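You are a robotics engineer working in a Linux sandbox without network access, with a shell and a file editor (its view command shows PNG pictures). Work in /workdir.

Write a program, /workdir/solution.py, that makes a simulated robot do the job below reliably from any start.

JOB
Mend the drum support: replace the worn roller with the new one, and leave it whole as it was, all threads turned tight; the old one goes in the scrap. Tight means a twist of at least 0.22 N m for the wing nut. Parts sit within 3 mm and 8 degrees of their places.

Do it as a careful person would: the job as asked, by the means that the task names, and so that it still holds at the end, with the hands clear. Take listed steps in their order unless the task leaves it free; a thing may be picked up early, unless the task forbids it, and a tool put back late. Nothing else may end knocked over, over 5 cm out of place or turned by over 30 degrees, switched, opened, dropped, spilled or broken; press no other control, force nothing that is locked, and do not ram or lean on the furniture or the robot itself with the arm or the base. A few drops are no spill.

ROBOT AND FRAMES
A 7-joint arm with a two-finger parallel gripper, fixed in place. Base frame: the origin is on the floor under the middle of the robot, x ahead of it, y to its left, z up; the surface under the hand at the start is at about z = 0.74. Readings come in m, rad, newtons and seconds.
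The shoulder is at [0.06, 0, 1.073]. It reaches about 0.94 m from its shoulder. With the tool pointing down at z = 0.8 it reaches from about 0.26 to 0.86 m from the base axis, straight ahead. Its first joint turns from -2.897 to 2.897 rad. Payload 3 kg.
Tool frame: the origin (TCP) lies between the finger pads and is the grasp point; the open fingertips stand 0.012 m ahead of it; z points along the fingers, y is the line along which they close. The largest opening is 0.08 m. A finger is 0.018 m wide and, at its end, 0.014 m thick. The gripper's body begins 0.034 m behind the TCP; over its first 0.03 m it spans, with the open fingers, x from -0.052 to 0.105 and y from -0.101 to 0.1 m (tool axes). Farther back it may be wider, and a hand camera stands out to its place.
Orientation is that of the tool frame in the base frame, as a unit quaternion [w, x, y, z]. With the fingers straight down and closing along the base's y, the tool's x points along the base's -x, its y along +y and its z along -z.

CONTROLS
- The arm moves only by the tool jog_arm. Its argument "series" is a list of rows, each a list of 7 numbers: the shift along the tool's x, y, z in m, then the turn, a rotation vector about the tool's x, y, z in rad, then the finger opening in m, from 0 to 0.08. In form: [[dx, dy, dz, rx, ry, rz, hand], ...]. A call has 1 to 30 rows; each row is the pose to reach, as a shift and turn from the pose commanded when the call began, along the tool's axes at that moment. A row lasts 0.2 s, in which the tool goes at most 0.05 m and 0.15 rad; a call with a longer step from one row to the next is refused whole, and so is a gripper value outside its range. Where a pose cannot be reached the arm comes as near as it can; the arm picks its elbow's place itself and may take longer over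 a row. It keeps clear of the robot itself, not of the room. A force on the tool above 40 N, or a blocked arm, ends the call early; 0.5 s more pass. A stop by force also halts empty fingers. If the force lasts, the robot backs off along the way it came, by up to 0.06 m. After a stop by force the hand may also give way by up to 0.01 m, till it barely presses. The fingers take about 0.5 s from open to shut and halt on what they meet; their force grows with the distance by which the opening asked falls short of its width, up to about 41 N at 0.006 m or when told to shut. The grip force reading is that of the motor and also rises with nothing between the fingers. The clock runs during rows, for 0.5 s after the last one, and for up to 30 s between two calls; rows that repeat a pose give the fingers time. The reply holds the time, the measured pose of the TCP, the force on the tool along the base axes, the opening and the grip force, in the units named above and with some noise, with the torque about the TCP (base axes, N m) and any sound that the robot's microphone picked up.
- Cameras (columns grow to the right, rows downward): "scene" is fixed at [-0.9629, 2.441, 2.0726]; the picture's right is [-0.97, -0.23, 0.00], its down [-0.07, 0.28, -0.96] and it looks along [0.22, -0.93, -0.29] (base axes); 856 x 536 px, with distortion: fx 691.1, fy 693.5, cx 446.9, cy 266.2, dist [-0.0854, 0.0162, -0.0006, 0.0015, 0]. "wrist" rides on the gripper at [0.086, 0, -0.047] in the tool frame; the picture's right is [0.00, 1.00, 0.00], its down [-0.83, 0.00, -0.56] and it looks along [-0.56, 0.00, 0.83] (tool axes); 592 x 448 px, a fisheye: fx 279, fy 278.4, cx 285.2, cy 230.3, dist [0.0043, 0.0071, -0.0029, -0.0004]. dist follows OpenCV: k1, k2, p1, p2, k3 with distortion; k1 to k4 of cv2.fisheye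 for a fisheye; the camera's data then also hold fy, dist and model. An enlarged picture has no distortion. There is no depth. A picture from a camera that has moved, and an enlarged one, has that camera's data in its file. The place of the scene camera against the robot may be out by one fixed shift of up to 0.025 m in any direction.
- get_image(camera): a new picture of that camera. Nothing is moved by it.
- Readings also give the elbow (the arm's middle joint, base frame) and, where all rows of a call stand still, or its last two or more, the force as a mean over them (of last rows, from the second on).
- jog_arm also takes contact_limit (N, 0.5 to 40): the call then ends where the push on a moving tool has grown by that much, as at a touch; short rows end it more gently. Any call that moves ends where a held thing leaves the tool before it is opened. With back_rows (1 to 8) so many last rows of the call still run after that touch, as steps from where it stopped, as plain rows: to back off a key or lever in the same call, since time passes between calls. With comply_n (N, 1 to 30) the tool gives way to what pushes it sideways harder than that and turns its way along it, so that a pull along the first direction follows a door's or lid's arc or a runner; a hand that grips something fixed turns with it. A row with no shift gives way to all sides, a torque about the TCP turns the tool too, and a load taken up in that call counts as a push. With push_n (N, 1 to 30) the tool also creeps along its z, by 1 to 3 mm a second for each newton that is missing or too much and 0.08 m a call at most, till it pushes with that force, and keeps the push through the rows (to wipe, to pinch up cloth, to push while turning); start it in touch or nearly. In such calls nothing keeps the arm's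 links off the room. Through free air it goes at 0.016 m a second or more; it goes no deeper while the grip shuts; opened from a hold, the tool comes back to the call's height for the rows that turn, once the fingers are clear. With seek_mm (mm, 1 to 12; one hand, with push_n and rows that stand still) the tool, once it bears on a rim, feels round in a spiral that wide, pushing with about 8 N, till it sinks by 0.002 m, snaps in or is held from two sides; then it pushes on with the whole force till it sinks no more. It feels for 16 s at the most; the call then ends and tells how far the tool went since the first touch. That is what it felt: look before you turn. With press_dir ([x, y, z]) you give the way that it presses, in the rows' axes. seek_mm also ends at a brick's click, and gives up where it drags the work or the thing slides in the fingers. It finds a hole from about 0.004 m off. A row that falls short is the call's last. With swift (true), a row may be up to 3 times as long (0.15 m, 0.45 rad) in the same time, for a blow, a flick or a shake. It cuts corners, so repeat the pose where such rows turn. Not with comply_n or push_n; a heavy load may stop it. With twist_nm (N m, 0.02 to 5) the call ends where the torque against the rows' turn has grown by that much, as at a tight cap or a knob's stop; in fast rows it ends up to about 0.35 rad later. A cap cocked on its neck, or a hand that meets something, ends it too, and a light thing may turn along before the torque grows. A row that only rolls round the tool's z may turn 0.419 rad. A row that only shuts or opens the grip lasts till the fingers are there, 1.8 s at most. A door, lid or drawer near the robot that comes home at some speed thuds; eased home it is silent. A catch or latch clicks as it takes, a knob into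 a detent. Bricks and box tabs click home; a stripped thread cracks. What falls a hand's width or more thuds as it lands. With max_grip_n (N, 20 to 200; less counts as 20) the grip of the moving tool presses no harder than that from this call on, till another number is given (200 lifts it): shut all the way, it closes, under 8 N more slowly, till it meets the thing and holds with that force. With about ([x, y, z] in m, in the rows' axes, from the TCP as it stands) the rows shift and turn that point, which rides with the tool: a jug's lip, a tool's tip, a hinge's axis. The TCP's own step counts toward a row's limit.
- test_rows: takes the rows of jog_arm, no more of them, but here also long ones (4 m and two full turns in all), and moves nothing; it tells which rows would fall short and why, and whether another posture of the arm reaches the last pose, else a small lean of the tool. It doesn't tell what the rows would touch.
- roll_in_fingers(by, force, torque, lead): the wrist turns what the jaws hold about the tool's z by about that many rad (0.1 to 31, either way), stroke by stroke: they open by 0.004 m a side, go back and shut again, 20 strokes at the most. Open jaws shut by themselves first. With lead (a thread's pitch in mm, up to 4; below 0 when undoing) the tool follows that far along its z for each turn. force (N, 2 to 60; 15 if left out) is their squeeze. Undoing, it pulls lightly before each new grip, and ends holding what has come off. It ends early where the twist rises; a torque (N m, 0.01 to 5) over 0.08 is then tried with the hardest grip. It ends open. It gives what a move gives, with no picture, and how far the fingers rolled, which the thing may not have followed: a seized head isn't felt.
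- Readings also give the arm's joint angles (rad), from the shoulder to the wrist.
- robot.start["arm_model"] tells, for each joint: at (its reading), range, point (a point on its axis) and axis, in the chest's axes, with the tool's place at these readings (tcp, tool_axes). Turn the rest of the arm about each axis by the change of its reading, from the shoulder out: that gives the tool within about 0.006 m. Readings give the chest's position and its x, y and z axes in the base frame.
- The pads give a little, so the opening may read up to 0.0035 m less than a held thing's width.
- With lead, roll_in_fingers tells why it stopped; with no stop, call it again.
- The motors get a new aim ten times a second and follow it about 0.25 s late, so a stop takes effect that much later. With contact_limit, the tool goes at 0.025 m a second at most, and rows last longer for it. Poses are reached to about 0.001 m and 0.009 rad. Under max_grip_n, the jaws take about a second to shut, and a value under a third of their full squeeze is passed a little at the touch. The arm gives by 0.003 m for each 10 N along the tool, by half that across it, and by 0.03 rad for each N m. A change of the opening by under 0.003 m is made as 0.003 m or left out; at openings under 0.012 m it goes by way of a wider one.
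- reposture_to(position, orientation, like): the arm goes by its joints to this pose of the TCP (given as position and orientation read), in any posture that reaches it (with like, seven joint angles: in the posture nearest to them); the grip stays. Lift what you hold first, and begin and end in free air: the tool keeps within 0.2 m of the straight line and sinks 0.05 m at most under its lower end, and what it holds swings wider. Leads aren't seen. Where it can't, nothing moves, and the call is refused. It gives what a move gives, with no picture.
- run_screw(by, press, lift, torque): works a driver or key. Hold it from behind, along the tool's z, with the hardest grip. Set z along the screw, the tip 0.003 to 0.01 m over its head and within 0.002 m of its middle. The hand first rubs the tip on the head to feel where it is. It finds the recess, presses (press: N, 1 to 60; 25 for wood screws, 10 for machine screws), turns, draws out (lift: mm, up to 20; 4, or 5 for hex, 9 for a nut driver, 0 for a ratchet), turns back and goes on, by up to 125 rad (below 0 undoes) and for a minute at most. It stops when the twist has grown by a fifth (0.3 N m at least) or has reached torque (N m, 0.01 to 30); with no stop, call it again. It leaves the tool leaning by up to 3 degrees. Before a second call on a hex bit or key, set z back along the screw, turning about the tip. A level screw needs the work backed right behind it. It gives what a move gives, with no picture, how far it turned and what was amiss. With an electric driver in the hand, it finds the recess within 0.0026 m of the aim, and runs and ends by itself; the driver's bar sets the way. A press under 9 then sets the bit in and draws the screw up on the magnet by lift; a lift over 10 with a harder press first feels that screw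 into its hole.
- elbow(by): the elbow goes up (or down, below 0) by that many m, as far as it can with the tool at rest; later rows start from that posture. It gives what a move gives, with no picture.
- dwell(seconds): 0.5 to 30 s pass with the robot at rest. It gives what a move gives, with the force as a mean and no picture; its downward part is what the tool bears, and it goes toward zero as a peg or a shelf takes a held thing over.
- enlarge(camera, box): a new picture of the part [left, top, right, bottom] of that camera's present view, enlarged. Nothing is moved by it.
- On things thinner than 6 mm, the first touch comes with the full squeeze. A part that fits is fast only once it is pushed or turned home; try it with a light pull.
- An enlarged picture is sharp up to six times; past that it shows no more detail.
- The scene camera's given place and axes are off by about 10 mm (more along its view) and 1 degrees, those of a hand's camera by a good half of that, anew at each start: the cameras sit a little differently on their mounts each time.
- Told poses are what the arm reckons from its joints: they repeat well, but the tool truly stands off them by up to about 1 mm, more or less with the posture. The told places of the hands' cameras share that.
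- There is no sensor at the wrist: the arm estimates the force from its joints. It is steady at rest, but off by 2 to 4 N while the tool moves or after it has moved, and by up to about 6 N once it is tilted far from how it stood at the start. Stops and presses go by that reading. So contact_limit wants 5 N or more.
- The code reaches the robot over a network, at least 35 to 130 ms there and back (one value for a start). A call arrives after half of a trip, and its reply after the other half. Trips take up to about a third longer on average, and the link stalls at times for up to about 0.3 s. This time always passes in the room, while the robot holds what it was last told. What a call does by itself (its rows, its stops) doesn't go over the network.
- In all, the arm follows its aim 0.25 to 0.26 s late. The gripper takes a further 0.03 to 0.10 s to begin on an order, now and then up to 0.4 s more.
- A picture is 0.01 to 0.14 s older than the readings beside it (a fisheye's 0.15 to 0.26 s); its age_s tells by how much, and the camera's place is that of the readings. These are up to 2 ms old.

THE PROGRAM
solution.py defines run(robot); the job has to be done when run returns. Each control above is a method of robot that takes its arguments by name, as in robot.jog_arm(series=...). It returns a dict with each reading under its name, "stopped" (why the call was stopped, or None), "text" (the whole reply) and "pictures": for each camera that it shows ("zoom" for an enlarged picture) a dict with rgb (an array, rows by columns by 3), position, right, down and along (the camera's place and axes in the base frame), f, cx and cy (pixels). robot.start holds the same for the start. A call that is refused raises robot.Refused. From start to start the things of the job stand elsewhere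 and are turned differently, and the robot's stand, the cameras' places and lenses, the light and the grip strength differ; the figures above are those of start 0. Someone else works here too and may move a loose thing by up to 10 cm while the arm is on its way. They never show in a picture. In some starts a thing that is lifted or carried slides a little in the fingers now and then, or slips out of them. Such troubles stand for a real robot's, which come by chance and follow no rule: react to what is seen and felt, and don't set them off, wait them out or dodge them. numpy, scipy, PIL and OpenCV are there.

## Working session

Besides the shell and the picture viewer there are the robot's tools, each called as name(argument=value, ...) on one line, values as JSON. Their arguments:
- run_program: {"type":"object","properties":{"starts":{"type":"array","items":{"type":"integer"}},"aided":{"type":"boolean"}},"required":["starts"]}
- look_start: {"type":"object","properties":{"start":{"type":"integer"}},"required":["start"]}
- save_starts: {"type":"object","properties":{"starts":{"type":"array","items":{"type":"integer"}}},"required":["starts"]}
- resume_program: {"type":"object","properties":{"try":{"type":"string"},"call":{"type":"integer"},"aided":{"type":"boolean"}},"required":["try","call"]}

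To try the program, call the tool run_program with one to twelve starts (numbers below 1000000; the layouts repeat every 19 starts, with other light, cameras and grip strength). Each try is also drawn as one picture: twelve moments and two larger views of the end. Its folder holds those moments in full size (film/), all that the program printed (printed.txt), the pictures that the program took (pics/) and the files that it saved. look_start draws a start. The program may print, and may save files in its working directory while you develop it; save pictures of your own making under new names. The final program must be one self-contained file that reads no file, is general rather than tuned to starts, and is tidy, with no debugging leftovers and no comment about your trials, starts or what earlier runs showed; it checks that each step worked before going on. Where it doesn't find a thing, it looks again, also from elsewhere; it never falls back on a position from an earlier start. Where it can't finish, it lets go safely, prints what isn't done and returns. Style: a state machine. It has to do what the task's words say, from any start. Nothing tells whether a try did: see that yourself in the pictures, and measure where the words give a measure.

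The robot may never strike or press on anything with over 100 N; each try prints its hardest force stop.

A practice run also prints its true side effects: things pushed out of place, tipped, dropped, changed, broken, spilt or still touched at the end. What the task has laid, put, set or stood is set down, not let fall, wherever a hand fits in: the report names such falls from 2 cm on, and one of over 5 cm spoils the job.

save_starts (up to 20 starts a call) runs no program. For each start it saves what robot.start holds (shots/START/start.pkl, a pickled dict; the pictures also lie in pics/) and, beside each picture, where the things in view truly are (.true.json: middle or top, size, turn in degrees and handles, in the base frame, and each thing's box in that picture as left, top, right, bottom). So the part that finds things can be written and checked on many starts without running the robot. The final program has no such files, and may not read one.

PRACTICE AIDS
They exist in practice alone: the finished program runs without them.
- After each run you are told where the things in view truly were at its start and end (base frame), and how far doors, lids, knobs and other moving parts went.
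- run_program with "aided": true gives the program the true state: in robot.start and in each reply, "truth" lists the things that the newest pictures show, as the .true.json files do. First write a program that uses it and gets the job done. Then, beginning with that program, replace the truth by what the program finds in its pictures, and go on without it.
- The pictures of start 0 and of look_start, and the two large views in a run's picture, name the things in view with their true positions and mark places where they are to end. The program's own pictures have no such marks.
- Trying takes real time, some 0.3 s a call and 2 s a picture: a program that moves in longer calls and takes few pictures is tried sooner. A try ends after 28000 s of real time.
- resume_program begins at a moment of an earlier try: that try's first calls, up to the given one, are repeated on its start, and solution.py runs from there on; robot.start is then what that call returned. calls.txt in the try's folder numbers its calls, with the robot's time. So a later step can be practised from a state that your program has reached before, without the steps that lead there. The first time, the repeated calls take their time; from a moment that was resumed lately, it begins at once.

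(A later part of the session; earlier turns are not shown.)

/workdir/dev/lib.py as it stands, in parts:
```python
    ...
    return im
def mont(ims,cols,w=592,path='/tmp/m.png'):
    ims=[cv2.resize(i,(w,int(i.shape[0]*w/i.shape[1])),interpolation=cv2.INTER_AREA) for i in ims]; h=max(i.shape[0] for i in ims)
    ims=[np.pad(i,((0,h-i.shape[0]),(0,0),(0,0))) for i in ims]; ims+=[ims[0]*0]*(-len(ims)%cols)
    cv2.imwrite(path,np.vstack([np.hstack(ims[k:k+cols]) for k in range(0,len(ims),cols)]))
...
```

run_program(starts=[110,111,112,113,114,115,116,117,118,119,120,121])

```text
start 110: the program ran to its end; ended at 782 s after 487 calls; force stops 0; side effects: none; picture: runs/037_start110/film.png
truly, at the start (base frame, m): roller middle [0.551, 0.594, 0.764], turned -45.0 degrees; shaft brace middle [0.569, 0.612, 0.795], turned -45.0 degrees; roller middle [0.496, 0.414, 0.752], turned -56.0 degrees; shaft brace middle [0.682, 0.499, 0.795], turned -45.0 degrees; triangle clip middle [0.553, 0.596, 0.78], turned -45.0 degrees; wing nut middle [0.551, 0.594, 0.805], turned -45.0 degrees; triangle clip middle [0.666, 0.483, 0.78], turned -45.0 degrees; wing nut middle [0.665, 0.481, 0.805], turned -45.0 degrees; worn roller middle [0.665, 0.481, 0.764], turned -45.0 degrees; scrap top [0.41, 0.735, 0.744], turned -45.0 degrees
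truly, at the end (base frame, m): roller middle [0.551, 0.594, 0.764], turned -45.0 degrees; shaft brace middle [0.569, 0.612, 0.795], turned -45.0 degrees; roller middle [0.665, 0.481, 0.764], turned -61.0 degrees; shaft brace middle [0.682, 0.498, 0.795], turned -45.0 degrees; triangle clip middle [0.553, 0.596, 0.78], turned -45.0 degrees; wing nut middle [0.551, 0.594, 0.805], turned -45.0 degrees; triangle clip middle [0.666, 0.483, 0.78], turned -44.0 degrees; wing nut middle [0.665, 0.481, 0.805], turned 140.0 degrees; worn roller middle [0.396, 0.72, 0.756], turned -44.0 degrees; scrap top [0.41, 0.736, 0.744], turned -45.0 degrees; scrap tray middle [0.41, 0.736, 0.754], turned -45.0 degrees
The new roller is fitted and made fast; the worn one is in the scrap tray.

start 111: the program ran to its end; ended at 746 s after 495 calls; force stops 0; side effects: none; picture: runs/037_start111/film.png
truly, at the start (base frame, m): roller middle [0.71, -0.02, 0.764], turned -90.0 degrees; shaft brace middle [0.735, -0.02, 0.795], turned -90.0 degrees; roller middle [0.564, -0.307, 0.752], turned -97.0 degrees; shaft brace middle [0.735, -0.18, 0.795], turned -90.0 degrees; triangle clip middle [0.713, -0.02, 0.78], turned -90.0 degrees; wing nut middle [0.71, -0.02, 0.805], turned -90.0 degrees; triangle clip middle [0.713, -0.18, 0.78], turned -90.0 degrees; wing nut middle [0.71, -0.18, 0.805], turned -90.0 degrees; worn roller middle [0.71, -0.18, 0.764], turned -90.0 degrees; scrap top [0.71, 0.18, 0.744], turned -90.0 degrees
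truly, at the end (base frame, m): roller middle [0.71, -0.02, 0.764], turned -90.0 degrees; shaft brace middle [0.735, -0.02, 0.795], turned -90.0 degrees; roller middle [0.71, -0.18, 0.764], turned -80.0 degrees; shaft brace middle [0.734, -0.18, 0.795], turned -90.0 degrees; triangle clip middle [0.713, -0.02, 0.78], turned -90.0 degrees; wing nut middle [0.71, -0.02, 0.805], turned -90.0 degrees; triangle clip middle [0.713, -0.18, 0.78], turned -90.0 degrees; wing nut middle [0.71, -0.18, 0.805], turned 92.0 degrees; worn roller middle [0.71, 0.18, 0.756], turned -75.0 degrees; scrap top [0.711, 0.181, 0.744], turned -90.0 degrees; scrap tray middle [0.711, 0.181, 0.754], turned -90.0 degrees; leaflet middle [0.949, -0.031, 0.873], turned -73.0 degrees; drum belt carton middle [1.05, 0.37, 0.785], turned -87.0 degrees
The new roller is fitted and made fast; the worn one is in the scrap tray.

start 112: the program ran to its end; ended at 763 s after 491 calls; force stops 0; side effects: none; picture: runs/037_start112/film.png
truly, at the start (base frame, m): roller middle [0.66, 0.13, 0.764], turned -90.0 degrees; shaft brace middle [0.685, 0.13, 0.795], turned -90.0 degrees; roller middle [0.536, -0.085, 0.752], turned 44.0 degrees; shaft brace middle [0.685, -0.03, 0.795], turned -90.0 degrees; triangle clip middle [0.663, 0.13, 0.78], turned -90.0 degrees; wing nut middle [0.66, 0.13, 0.805], turned -90.0 degrees; triangle clip middle [0.663, -0.03, 0.78], turned -90.0 degrees; wing nut middle [0.66, -0.03, 0.805], turned -90.0 degrees; worn roller middle [0.66, -0.03, 0.764], turned -90.0 degrees; scrap top [0.66, 0.33, 0.744], turned -90.0 degrees; scrap tray middle [0.66, 0.33, 0.754], turned -90.0 degrees
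truly, at the end (base frame, m): roller middle [0.66, 0.13, 0.764], turned -90.0 degrees; shaft brace middle [0.685, 0.13, 0.795], turned -90.0 degrees; roller middle [0.66, -0.03, 0.764], turned 52.0 degrees; shaft brace middle [0.685, -0.03, 0.795], turned -91.0 degrees; triangle clip middle [0.663, 0.13, 0.78], turned -90.0 degrees; wing nut middle [0.66, 0.13, 0.805], turned -90.0 degrees; triangle clip middle [0.663, -0.03, 0.78], turned -90.0 degrees; wing nut middle [0.66, -0.03, 0.805], turned 91.0 degrees; worn roller middle [0.66, 0.33, 0.756], turned -46.0 degrees; scrap top [0.661, 0.33, 0.744], turned -90.0 degrees; scrap tray middle [0.661, 0.33, 0.754], turned -90.0 degrees; leaflet middle [0.884, 0.129, 0.873], turned -96.0 degrees; drum belt carton middle [1.0, 0.52, 0.785], turned -87.0 degrees
The new roller is fitted and made fast; the worn one is in the scrap tray.

start 113: the program ran to its end; ended at 734 s after 479 calls; force stops 0; side effects: none; picture: runs/037_start113/film.png
truly, at the start (base frame, m): roller middle [0.516, 0.559, 0.764], turned -45.0 degrees; shaft brace middle [0.534, 0.576, 0.795], turned -45.0 degrees; roller middle [0.506, 0.33, 0.752], turned 20.0 degrees; shaft brace middle [0.647, 0.463, 0.795], turned -45.0 degrees; triangle clip middle [0.518, 0.56, 0.78], turned -45.0 degrees; wing nut middle [0.516, 0.559, 0.805], turned -45.0 degrees; triangle clip middle [0.631, 0.447, 0.78], turned -45.0 degrees; wing nut middle [0.629, 0.445, 0.805], turned -45.0 degrees; worn roller middle [0.629, 0.445, 0.764], turned -45.0 degrees; scrap top [0.375, 0.7, 0.744], turned -45.0 degrees; scrap tray middle [0.375, 0.7, 0.754], turned -45.0 degrees
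truly, at the end (base frame, m): roller middle [0.516, 0.559, 0.764], turned -45.0 degrees; shaft brace middle [0.534, 0.576, 0.795], turned -45.0 degrees; roller middle [0.629, 0.446, 0.764], turned 32.0 degrees; shaft brace middle [0.647, 0.463, 0.795], turned -45.0 degrees; triangle clip middle [0.518, 0.56, 0.78], turned -45.0 degrees; wing nut middle [0.516, 0.559, 0.805], turned -45.0 degrees; triangle clip middle [0.631, 0.447, 0.78], turned -44.0 degrees; wing nut middle [0.629, 0.445, 0.805], turned 133.0 degrees; worn roller middle [0.375, 0.7, 0.756], turned -45.0 degrees; scrap top [0.375, 0.701, 0.744], turned -45.0 degrees; scrap tray middle [0.375, 0.701, 0.754], turned -45.0 degrees; leaflet middle [0.752, 0.745, 0.873], turned -51.0 degrees
The new roller is fitted and made fast; the worn one is in the scrap tray.

start 114: the program ran to its end; ended at 1165 s after 689 calls; force stops 0; side effects: none; picture: runs/037_start114/film.png
truly, at the start (base frame, m): roller middle [0.66, 0.08, 0.764], turned -90.0 degrees; shaft brace middle [0.685, 0.08, 0.795], turned -90.0 degrees; roller middle [0.525, -0.098, 0.752], turned -125.0 degrees; shaft brace middle [0.685, -0.08, 0.795], turned -90.0 degrees; triangle clip middle [0.663, 0.08, 0.78], turned -90.0 degrees; wing nut middle [0.66, 0.08, 0.805], turned -90.0 degrees; triangle clip middle [0.663, -0.08, 0.78], turned -90.0 degrees; wing nut middle [0.66, -0.08, 0.805], turned -90.0 degrees; worn roller middle [0.66, -0.08, 0.764], turned -90.0 degrees; scrap top [0.66, 0.28, 0.744], turned -90.0 degrees
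truly, at the end (base frame, m): roller middle [0.66, 0.08, 0.764], turned -90.0 degrees; shaft brace middle [0.685, 0.08, 0.795], turned -90.0 degrees; roller middle [0.66, -0.08, 0.764], turned -123.0 degrees; shaft brace middle [0.685, -0.08, 0.795], turned -90.0 degrees; triangle clip middle [0.663, 0.08, 0.78], turned -90.0 degrees; wing nut middle [0.66, 0.08, 0.805], turned -10.0 degrees; triangle clip middle [0.663, -0.08, 0.78], turned -90.0 degrees; wing nut middle [0.66, -0.08, 0.805], turned 80.0 degrees; worn roller middle [0.66, 0.281, 0.756], turned 154.0 degrees; scrap top [0.66, 0.28, 0.744], turned -90.0 degrees; scrap tray middle [0.66, 0.28, 0.754], turned -90.0 degrees; leaflet middle [0.944, 0.036, 0.873], turned -101.0 degrees; drum belt carton middle [1.0, 0.47, 0.785], turned -87.0 degrees
worn roller: it has slipped out of the fingers
worn roller: it is not where it was
brace: it has slipped out of the fingers
The new roller is fitted and made fast; the worn one is in the scrap tray.

start 115: the program ran to its end; ended at 731 s after 483 calls; force stops 0; side effects: none; picture: runs/037_start115/film.png
truly, at the start (base frame, m): roller middle [0.66, 0.03, 0.764], turned -90.0 degrees; shaft brace middle [0.685, 0.03, 0.795], turned -90.0 degrees; roller middle [0.651, -0.339, 0.752], turned -74.0 degrees; shaft brace middle [0.685, -0.13, 0.795], turned -90.0 degrees; triangle clip middle [0.663, 0.03, 0.78], turned -90.0 degrees; wing nut middle [0.66, 0.03, 0.805], turned -90.0 degrees; triangle clip middle [0.663, -0.13, 0.78], turned -90.0 degrees; wing nut middle [0.66, -0.13, 0.805], turned -90.0 degrees; worn roller middle [0.66, -0.13, 0.764], turned -90.0 degrees; scrap top [0.66, 0.23, 0.744], turned -90.0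 degrees; scrap tray middle [0.66, 0.23, 0.754], turned -90.0 degrees
truly, at the end (base frame, m): roller middle [0.66, 0.03, 0.764], turned -90.0 degrees; shaft brace middle [0.685, 0.03, 0.795], turned -90.0 degrees; roller middle [0.66, -0.13, 0.764], turned -63.0 degrees; shaft brace middle [0.685, -0.13, 0.795], turned -90.0 degrees; triangle clip middle [0.663, 0.03, 0.78], turned -90.0 degrees; wing nut middle [0.66, 0.03, 0.805], turned -90.0 degrees; triangle clip middle [0.663, -0.13, 0.78], turned -90.0 degrees; wing nut middle [0.66, -0.13, 0.805], turned 93.0 degrees; worn roller middle [0.66, 0.23, 0.756], turned -75.0 degrees; scrap top [0.661, 0.23, 0.744], turned -90.0 degrees; scrap tray middle [0.661, 0.23, 0.754], turned -90.0 degrees; drum belt carton middle [1.0, 0.42, 0.785], turned -87.0 degrees
The new roller is fitted and made fast; the worn one is in the scrap tray.

start 116: the program ran to its end; ended at 943 s after 582 calls; force stops 0; side effects: none; picture: runs/037_start116/film.png
truly, at the start (base frame, m): roller middle [0.61, 0.13, 0.764], turned -90.0 degrees; shaft brace middle [0.635, 0.13, 0.795], turned -90.0 degrees; roller middle [0.713, -0.167, 0.752], turned -21.0 degrees; shaft brace middle [0.635, -0.03, 0.795], turned -90.0 degrees; triangle clip middle [0.613, 0.13, 0.78], turned -90.0 degrees; wing nut middle [0.61, 0.13, 0.805], turned -90.0 degrees; triangle clip middle [0.613, -0.03, 0.78], turned -90.0 degrees; wing nut middle [0.61, -0.03, 0.805], turned -90.0 degrees; worn roller middle [0.61, -0.03, 0.764], turned -90.0 degrees; scrap top [0.61, 0.33, 0.744], turned -90.0 degrees; scrap tray middle [0.61, 0.33, 0.754], turned -90.0 degrees
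truly, at the end (base frame, m): roller middle [0.61, 0.13, 0.764], turned -90.0 degrees; shaft brace middle [0.635, 0.13, 0.795], turned -90.0 degrees; roller middle [0.61, -0.031, 0.764], turned -11.0 degrees; shaft brace middle [0.635, -0.031, 0.795], turned -90.0 degrees; triangle clip middle [0.613, 0.13, 0.78], turned -90.0 degrees; wing nut middle [0.61, 0.13, 0.805], turned -90.0 degrees; triangle clip middle [0.613, -0.03, 0.78], turned -90.0 degrees; wing nut middle [0.61, -0.03, 0.805], turned 92.0 degrees; worn roller middle [0.61, 0.33, 0.756], turned -45.0 degrees; scrap top [0.611, 0.33, 0.744], turned -90.0 degrees; scrap tray middle [0.611, 0.33, 0.754], turned -90.0 degrees; leaflet middle [0.842, 0.123, 0.873], turned -91.0 degrees; drum belt carton middle [0.95, 0.52, 0.785], turned -87.0 degrees
new roller: it has slipped out of the fingers
new roller: it has slipped out of the fingers
brace: it is not where it was
The new roller is fitted and made fast; the worn one is in the scrap tray.

start 117: the program ran to its end; ended at 785 s after 497 calls; force stops 0; side effects: none; picture: runs/037_start117/film.png
truly, at the start (base frame, m): roller middle [0.41, 0.594, 0.764], turned -45.0 degrees; shaft brace middle [0.428, 0.612, 0.795], turned -45.0 degrees; roller middle [0.675, 0.437, 0.752], turned -168.0 degrees; shaft brace middle [0.541, 0.499, 0.795], turned -45.0 degrees; triangle clip middle [0.412, 0.596, 0.78], turned -45.0 degrees; wing nut middle [0.41, 0.594, 0.805], turned -45.0 degrees; triangle clip middle [0.525, 0.483, 0.78], turned -45.0 degrees; wing nut middle [0.523, 0.481, 0.805], turned -45.0 degrees; worn roller middle [0.523, 0.481, 0.764], turned -45.0 degrees; scrap top [0.269, 0.735, 0.744],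 turned -45.0 degrees; scrap tray middle [0.269, 0.735, 0.754], turned -45.0 degrees
truly, at the end (base frame, m): roller middle [0.41, 0.594, 0.764], turned -45.0 degrees; shaft brace middle [0.428, 0.612, 0.795], turned -45.0 degrees; roller middle [0.523, 0.481, 0.764], turned -155.0 degrees; shaft brace middle [0.541, 0.498, 0.795], turned -45.0 degrees; triangle clip middle [0.412, 0.596, 0.78], turned -45.0 degrees; wing nut middle [0.41, 0.594, 0.805], turned -45.0 degrees; triangle clip middle [0.525, 0.483, 0.78], turned -45.0 degrees; wing nut middle [0.523, 0.481, 0.805], turned 131.0 degrees; worn roller middle [0.268, 0.735, 0.756], turned 0.0 degrees; scrap top [0.269, 0.736, 0.744], turned -45.0 degrees; scrap tray middle [0.269, 0.736, 0.754], turned -45.0 degrees; leaflet middle [0.614, 0.779, 0.873], turned -54.0 degrees
The new roller is fitted and made fast; the worn one is in the scrap tray.

start 118: the program ran to its end; ended at 732 s after 489 calls; force stops 0; side effects: none; picture: runs/037_start118/film.png
truly, at the start (base frame, m): roller middle [0.61, 0.03, 0.764], turned -90.0 degrees; shaft brace middle [0.635, 0.03, 0.795], turned -90.0 degrees; roller middle [0.73, -0.11, 0.752], turned -65.0 degrees; shaft brace middle [0.635, -0.13, 0.795], turned -90.0 degrees; triangle clip middle [0.613, 0.03, 0.78], turned -90.0 degrees; wing nut middle [0.61, 0.03, 0.805], turned -90.0 degrees; triangle clip middle [0.613, -0.13, 0.78], turned -90.0 degrees; wing nut middle [0.61, -0.13, 0.805], turned -90.0 degrees; worn roller middle [0.61, -0.13, 0.764], turned -90.0 degrees; scrap top [0.61, 0.23, 0.744], turned -90.0 degrees; scrap tray middle [0.61, 0.23, 0.754], turned -90.0 degrees
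truly, at the end (base frame, m): roller middle [0.61, 0.03, 0.764], turned -90.0 degrees; shaft brace middle [0.635, 0.03, 0.795], turned -90.0 degrees; roller middle [0.61, -0.13, 0.764], turned -52.0 degrees; shaft brace middle [0.635, -0.13, 0.795], turned -91.0 degrees; triangle clip middle [0.613, 0.03, 0.78], turned -90.0 degrees; wing nut middle [0.61, 0.03, 0.805], turned -90.0 degrees; triangle clip middle [0.613, -0.13, 0.78], turned -90.0 degrees; wing nut middle [0.61, -0.13, 0.805], turned 97.0 degrees; worn roller middle [0.611, 0.23, 0.756], turned -30.0 degrees; scrap top [0.611, 0.23, 0.744], turned -90.0 degrees; scrap tray middle [0.611, 0.23, 0.754], turned -90.0 degrees; drum belt carton middle [0.95, 0.42, 0.785], turned -87.0 degrees; leaflet middle [0.94, -0.018, 0.873], turned -80.0 degrees
The new roller is fitted and made fast; the worn one is in the scrap tray.

start 119: the program ran to its end; ended at 767 s after 476 calls; force stops 0; side effects: none; picture: runs/037_start119/film.png
truly, at the start (base frame, m): roller middle [0.61, 0.03, 0.764], turned -90.0 degrees; shaft brace middle [0.635, 0.03, 0.795], turned -90.0 degrees; roller middle [0.539, -0.312, 0.752], turned -163.0 degrees; shaft brace middle [0.635, -0.13, 0.795], turned -90.0 degrees; triangle clip middle [0.613, 0.03, 0.78], turned -90.0 degrees; wing nut middle [0.61, 0.03, 0.805], turned -90.0 degrees; triangle clip middle [0.613, -0.13, 0.78], turned -90.0 degrees; wing nut middle [0.61, -0.13, 0.805], turned -90.0 degrees; worn roller middle [0.61, -0.13, 0.764], turned -90.0 degrees; scrap top [0.61, 0.23, 0.744], turned -90.0 degrees; leaflet middle [0.822, 0.004, 0.873], turned -94.0 degrees
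truly, at the end (base frame, m): roller middle [0.61, 0.03, 0.764], turned -90.0 degrees; shaft brace middle [0.635, 0.03, 0.795], turned -90.0 degrees; roller middle [0.61, -0.13, 0.764], turned -152.0 degrees; shaft brace middle [0.635, -0.13, 0.795], turned -90.0 degrees; triangle clip middle [0.613, 0.03, 0.78], turned -90.0 degrees; wing nut middle [0.61, 0.03, 0.805], turned -90.0 degrees; triangle clip middle [0.613, -0.13, 0.78], turned -90.0 degrees; wing nut middle [0.61, -0.13, 0.805], turned 96.0 degrees; worn roller middle [0.61, 0.23, 0.756], turned -30.0 degrees; scrap top [0.611, 0.23, 0.744], turned -90.0 degrees; scrap tray middle [0.611, 0.23, 0.754], turned -90.0 degrees; leaflet middle [0.822, 0.004, 0.873], turned -94.0 degrees; drum belt carton middle [0.95, 0.42, 0.785], turned -87.0 degrees
The new roller is fitted and made fast; the worn one is in the scrap tray.

start 120: the program ran to its end; ended at 756 s after 520 calls; force stops 1, the hardest at 40 N; side effects: none; picture: runs/037_start120/film.png
truly, at the start (base frame, m): roller middle [0.66, 0.13, 0.764], turned -90.0 degrees; shaft brace middle [0.685, 0.13, 0.795], turned -90.0 degrees; roller middle [0.494, -0.162, 0.752], turned -90.0 degrees; shaft brace middle [0.685, -0.03, 0.795], turned -90.0 degrees; triangle clip middle [0.663, 0.13, 0.78], turned -90.0 degrees; wing nut middle [0.66, 0.13, 0.805], turned -90.0 degrees; triangle clip middle [0.663, -0.03, 0.78], turned -90.0 degrees; worn roller middle [0.66, -0.03, 0.764], turned -90.0 degrees; scrap top [0.66, 0.33, 0.744], turned -90.0 degrees
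truly, at the end (base frame, m): roller middle [0.66, 0.13, 0.764], turned -90.0 degrees; shaft brace middle [0.685, 0.13, 0.795], turned -90.0 degrees; roller middle [0.66, -0.03, 0.764], turned -62.0 degrees; shaft brace middle [0.685, -0.03, 0.795], turned -91.0 degrees; triangle clip middle [0.663, 0.13, 0.78], turned -90.0 degrees; wing nut middle [0.66, 0.13, 0.805], turned -90.0 degrees; triangle clip middle [0.663, -0.03, 0.78], turned -90.0 degrees; wing nut middle [0.66, -0.03, 0.805], turned 70.0 degrees; worn roller middle [0.66, 0.329, 0.756], turned -45.0 degrees; scrap top [0.66, 0.33, 0.744], turned -90.0 degrees; scrap tray middle [0.66, 0.33, 0.754], turned -90.0 degrees; drum belt carton middle [1.0, 0.52, 0.785], turned -87.0 degrees; leaflet middle [0.99, 0.075, 0.873], turned -85.0 degrees
The new roller is fitted and made fast; the worn one is in the scrap tray.

start 121: the program ran to its end; ended at 762 s after 508 calls; force stops 0; side effects: none; picture: runs/037_start121/film.png
truly, at the start (base frame, m): roller middle [0.66, 0.13, 0.764], turned -90.0 degrees; shaft brace middle [0.685, 0.13, 0.795], turned -90.0 degrees; roller middle [0.74, -0.193, 0.752], turned -155.0 degrees; shaft brace middle [0.685, -0.03, 0.795], turned -90.0 degrees; triangle clip middle [0.663, 0.13, 0.78], turned -90.0 degrees; wing nut middle [0.66, 0.13, 0.805], turned -90.0 degrees; triangle clip middle [0.663, -0.03, 0.78], turned -90.0 degrees; wing nut middle [0.66, -0.03, 0.805], turned -90.0 degrees; worn roller middle [0.66, -0.03, 0.764], turned -90.0 degrees; scrap top [0.66, 0.33, 0.744], turned -90.0 degrees
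truly, at the end (base frame, m): roller middle [0.66, 0.13, 0.764], turned -90.0 degrees; shaft brace middle [0.685, 0.13, 0.795], turned -90.0 degrees; roller middle [0.66, -0.03, 0.764], turned -140.0 degrees; shaft brace middle [0.685, -0.03, 0.795], turned -90.0 degrees; triangle clip middle [0.663, 0.13, 0.78], turned -90.0 degrees; wing nut middle [0.66, 0.13, 0.805], turned -90.0 degrees; triangle clip middle [0.663, -0.03, 0.78], turned -90.0 degrees; wing nut middle [0.66, -0.03, 0.805], turned 89.0 degrees; worn roller middle [0.66, 0.329, 0.756], turned -46.0 degrees; scrap top [0.661, 0.331, 0.744], turned -90.0 degrees; scrap tray middle [0.661, 0.331, 0.754], turned -90.0 degrees; drum belt carton middle [1.0, 0.52, 0.785], turned -87.0 degrees
brace: it has slipped out of the fingers
The new roller is fitted and made fast; the worn one is in the scrap tray.
```

```bash
cd /workdir; ls runs/037_start114 runs/037_start114/pics | head -30; ls runs/037_start114/pics | wc -l; grep -n "get_image\|enlarge" runs/037_start114/calls.txt | awk -F: '{print NR": "$2}' | sed -n 30,75p | tr '\n' ';'; grep -v "jog_arm$\|get_image$\|enlarge$" runs/037_start114/calls.txt | head -30
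```

```text
runs/037_start114:
calls.txt
film
film.png
pics
printed.txt
solution.py

runs/037_start114/pics:
000_scene.json
000_scene.png
000_wrist.json
000_wrist.png
003_wrist.json
003_wrist.png
008_wrist.json
008_wrist.png
009_zoom.json
009_zoom.png
013_zoom.json
013_zoom.png
017_zoom.json
017_zoom.png
020_zoom.json
020_zoom.png
024_zoom.json
024_zoom.png
028_zoom.json
028_zoom.png
031_zoom.json
234
30: 192 288.0 s enlarge;31: 195 292.6 s enlarge;32: 206 312.6 s enlarge;33: 215 322.5 s enlarge;34: 218 327.2 s enlarge;35: 221 332.1 s enlarge;36: 224 336.6 s enlarge;37: 237 358.6 s enlarge;38: 240 363.3 s enlarge;39: 242 367.4 s get_image;40: 245 373.3 s enlarge;41: 248 383.2 s enlarge;42: 251 399.6 s enlarge;43: 254 408.3 s enlarge;44: 257 420.6 s enlarge;45: 259 433.0 s enlarge;46: 262 443.0 s enlarge;47: 265 458.2 s enlarge;48: 268 470.5 s enlarge;49: 271 479.2 s enlarge;50: 274 492.9 s enlarge;51: 278 509.0 s enlarge;52: 281 516.4 s enlarge;53: 284 529.0 s enlarge;54: 287 538.9 s enlarge;55: 290 546.0 s enlarge;56: 293 553.5 s enlarge;57: 296 559.5 s enlarge;58: 299 566.5 s enlarge;59: 302 571.3 s enlarge;60: 305 574.9 s enlarge;61: 308 581.4 s enlarge;62: 311 586.1 s enlarge;63: 314 592.7 s get_image;64: 317 597.0 s enlarge;65: 320 605.3 s enlarge;66: 332 628.2 s enlarge;67: 341 640.7 s enlarge;68: 344 645.2 s enlarge;69: 347 652.1 s get_image;70: 350 656.3 s enlarge;71: 356 669.9 s enlarge;72: 361 674.9 s enlarge;73: 364 679.5 s enlarge;74: 367 683.5 s get_image;75: 370 689.1 s enlarge;353 664.4 s reposture_to
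```

```bash
cd /workdir; cat > dev/pm.py <<'E'
import sys,glob,cv2,numpy as np
ims=[]
for n in sys.argv[3:]:
    im=cv2.imread(glob.glob(f'/workdir/runs/{sys.argv[1]}/pics/{int(n):03d}_*.png')[0]); w=int(sys.argv[2]); im=cv2.resize(im,(w,im.shape[0]*w//im.shape[1]),interpolation=cv2.INTER_AREA)[:w]
    cv2.putText(im,n,(4,18),0,.6,(0,255,255),2); ims.append(np.pad(im,((0,w-im.shape[0]),(0,0),(0,0))))
c=1600//w; ims+=[ims[0]*0]*(-len(ims)%c)
cv2.imwrite('/tmp/m.png',np.vstack([np.hstack(ims[k:k+c]) for k in range(0,len(ims),c)]))
E
python3 dev/pm.py 037_start114 266 237 240 242 245 248 251 254 257 259 262 265 268 271 274 281 290 299 308 311 314 317 320 332 347
```

```text
Traceback (most recent call last):
  File "/workdir/dev/pm.py", line 4, in <module>
    im=cv2.imread(glob.glob(f'/workdir/runs/{sys.argv[1]}/pics/{int(n):03d}_*.png')[0]); w=int(sys.argv[2]); im=cv2.resize(im,(w,im.shape[0]*w//im.shape[1]),interpolation=cv2.INTER_AREA)[:w]
                  ~~~~~~~~~~~~~~~~~~~~~~~~~~~~~~~~~~~~~~~~~~~~~~~~~~~~~~~~~~~~~~~~~^^^
IndexError: list index out of range
```

View /tmp/m.png

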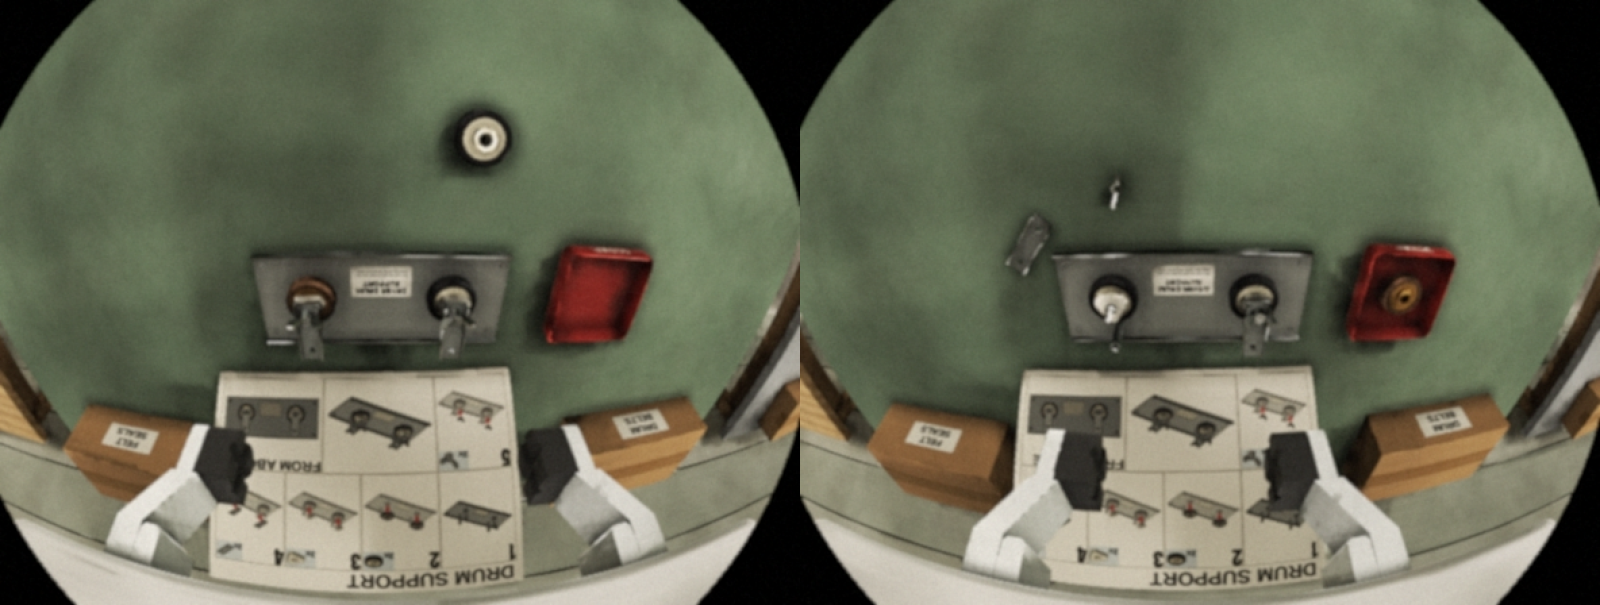

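```bash
cd /workdir; ls runs/037_start114/pics/*.png | xargs -n1 basename | sed -n 36,75p | tr '\n' ' '; N=$(ls runs/037_start114/pics/*.png | xargs -n1 basename | cut -c1-3 | sed -n '39,44p;46p;48p;52p;56p;60,68p;71p' | tr '\n' ' '); python3 dev/pm.py 037_start114 320 $N && echo ok
```

```text
254_zoom.png 258_zoom.png 261_zoom.png 275_zoom.png 278_zoom.png 281_wrist.png 284_zoom.png 287_zoom.png 291_zoom.png 294_zoom.png 298_zoom.png 300_zoom.png 304_zoom.png 307_zoom.png 311_zoom.png 314_zoom.png 317_zoom.png 322_zoom.png 325_zoom.png 328_zoom.png 332_zoom.png 335_zoom.png 338_zoom.png 341_zoom.png 345_zoom.png 348_zoom.png 351_zoom.png 354_zoom.png 357_zoom.png 360_wrist.png 364_zoom.png 367_zoom.png 379_zoom.png 389_zoom.png 392_zoom.png 395_wrist.png 398_zoom.png 405_zoom.png 410_zoom.png 413_zoom.png ok
```

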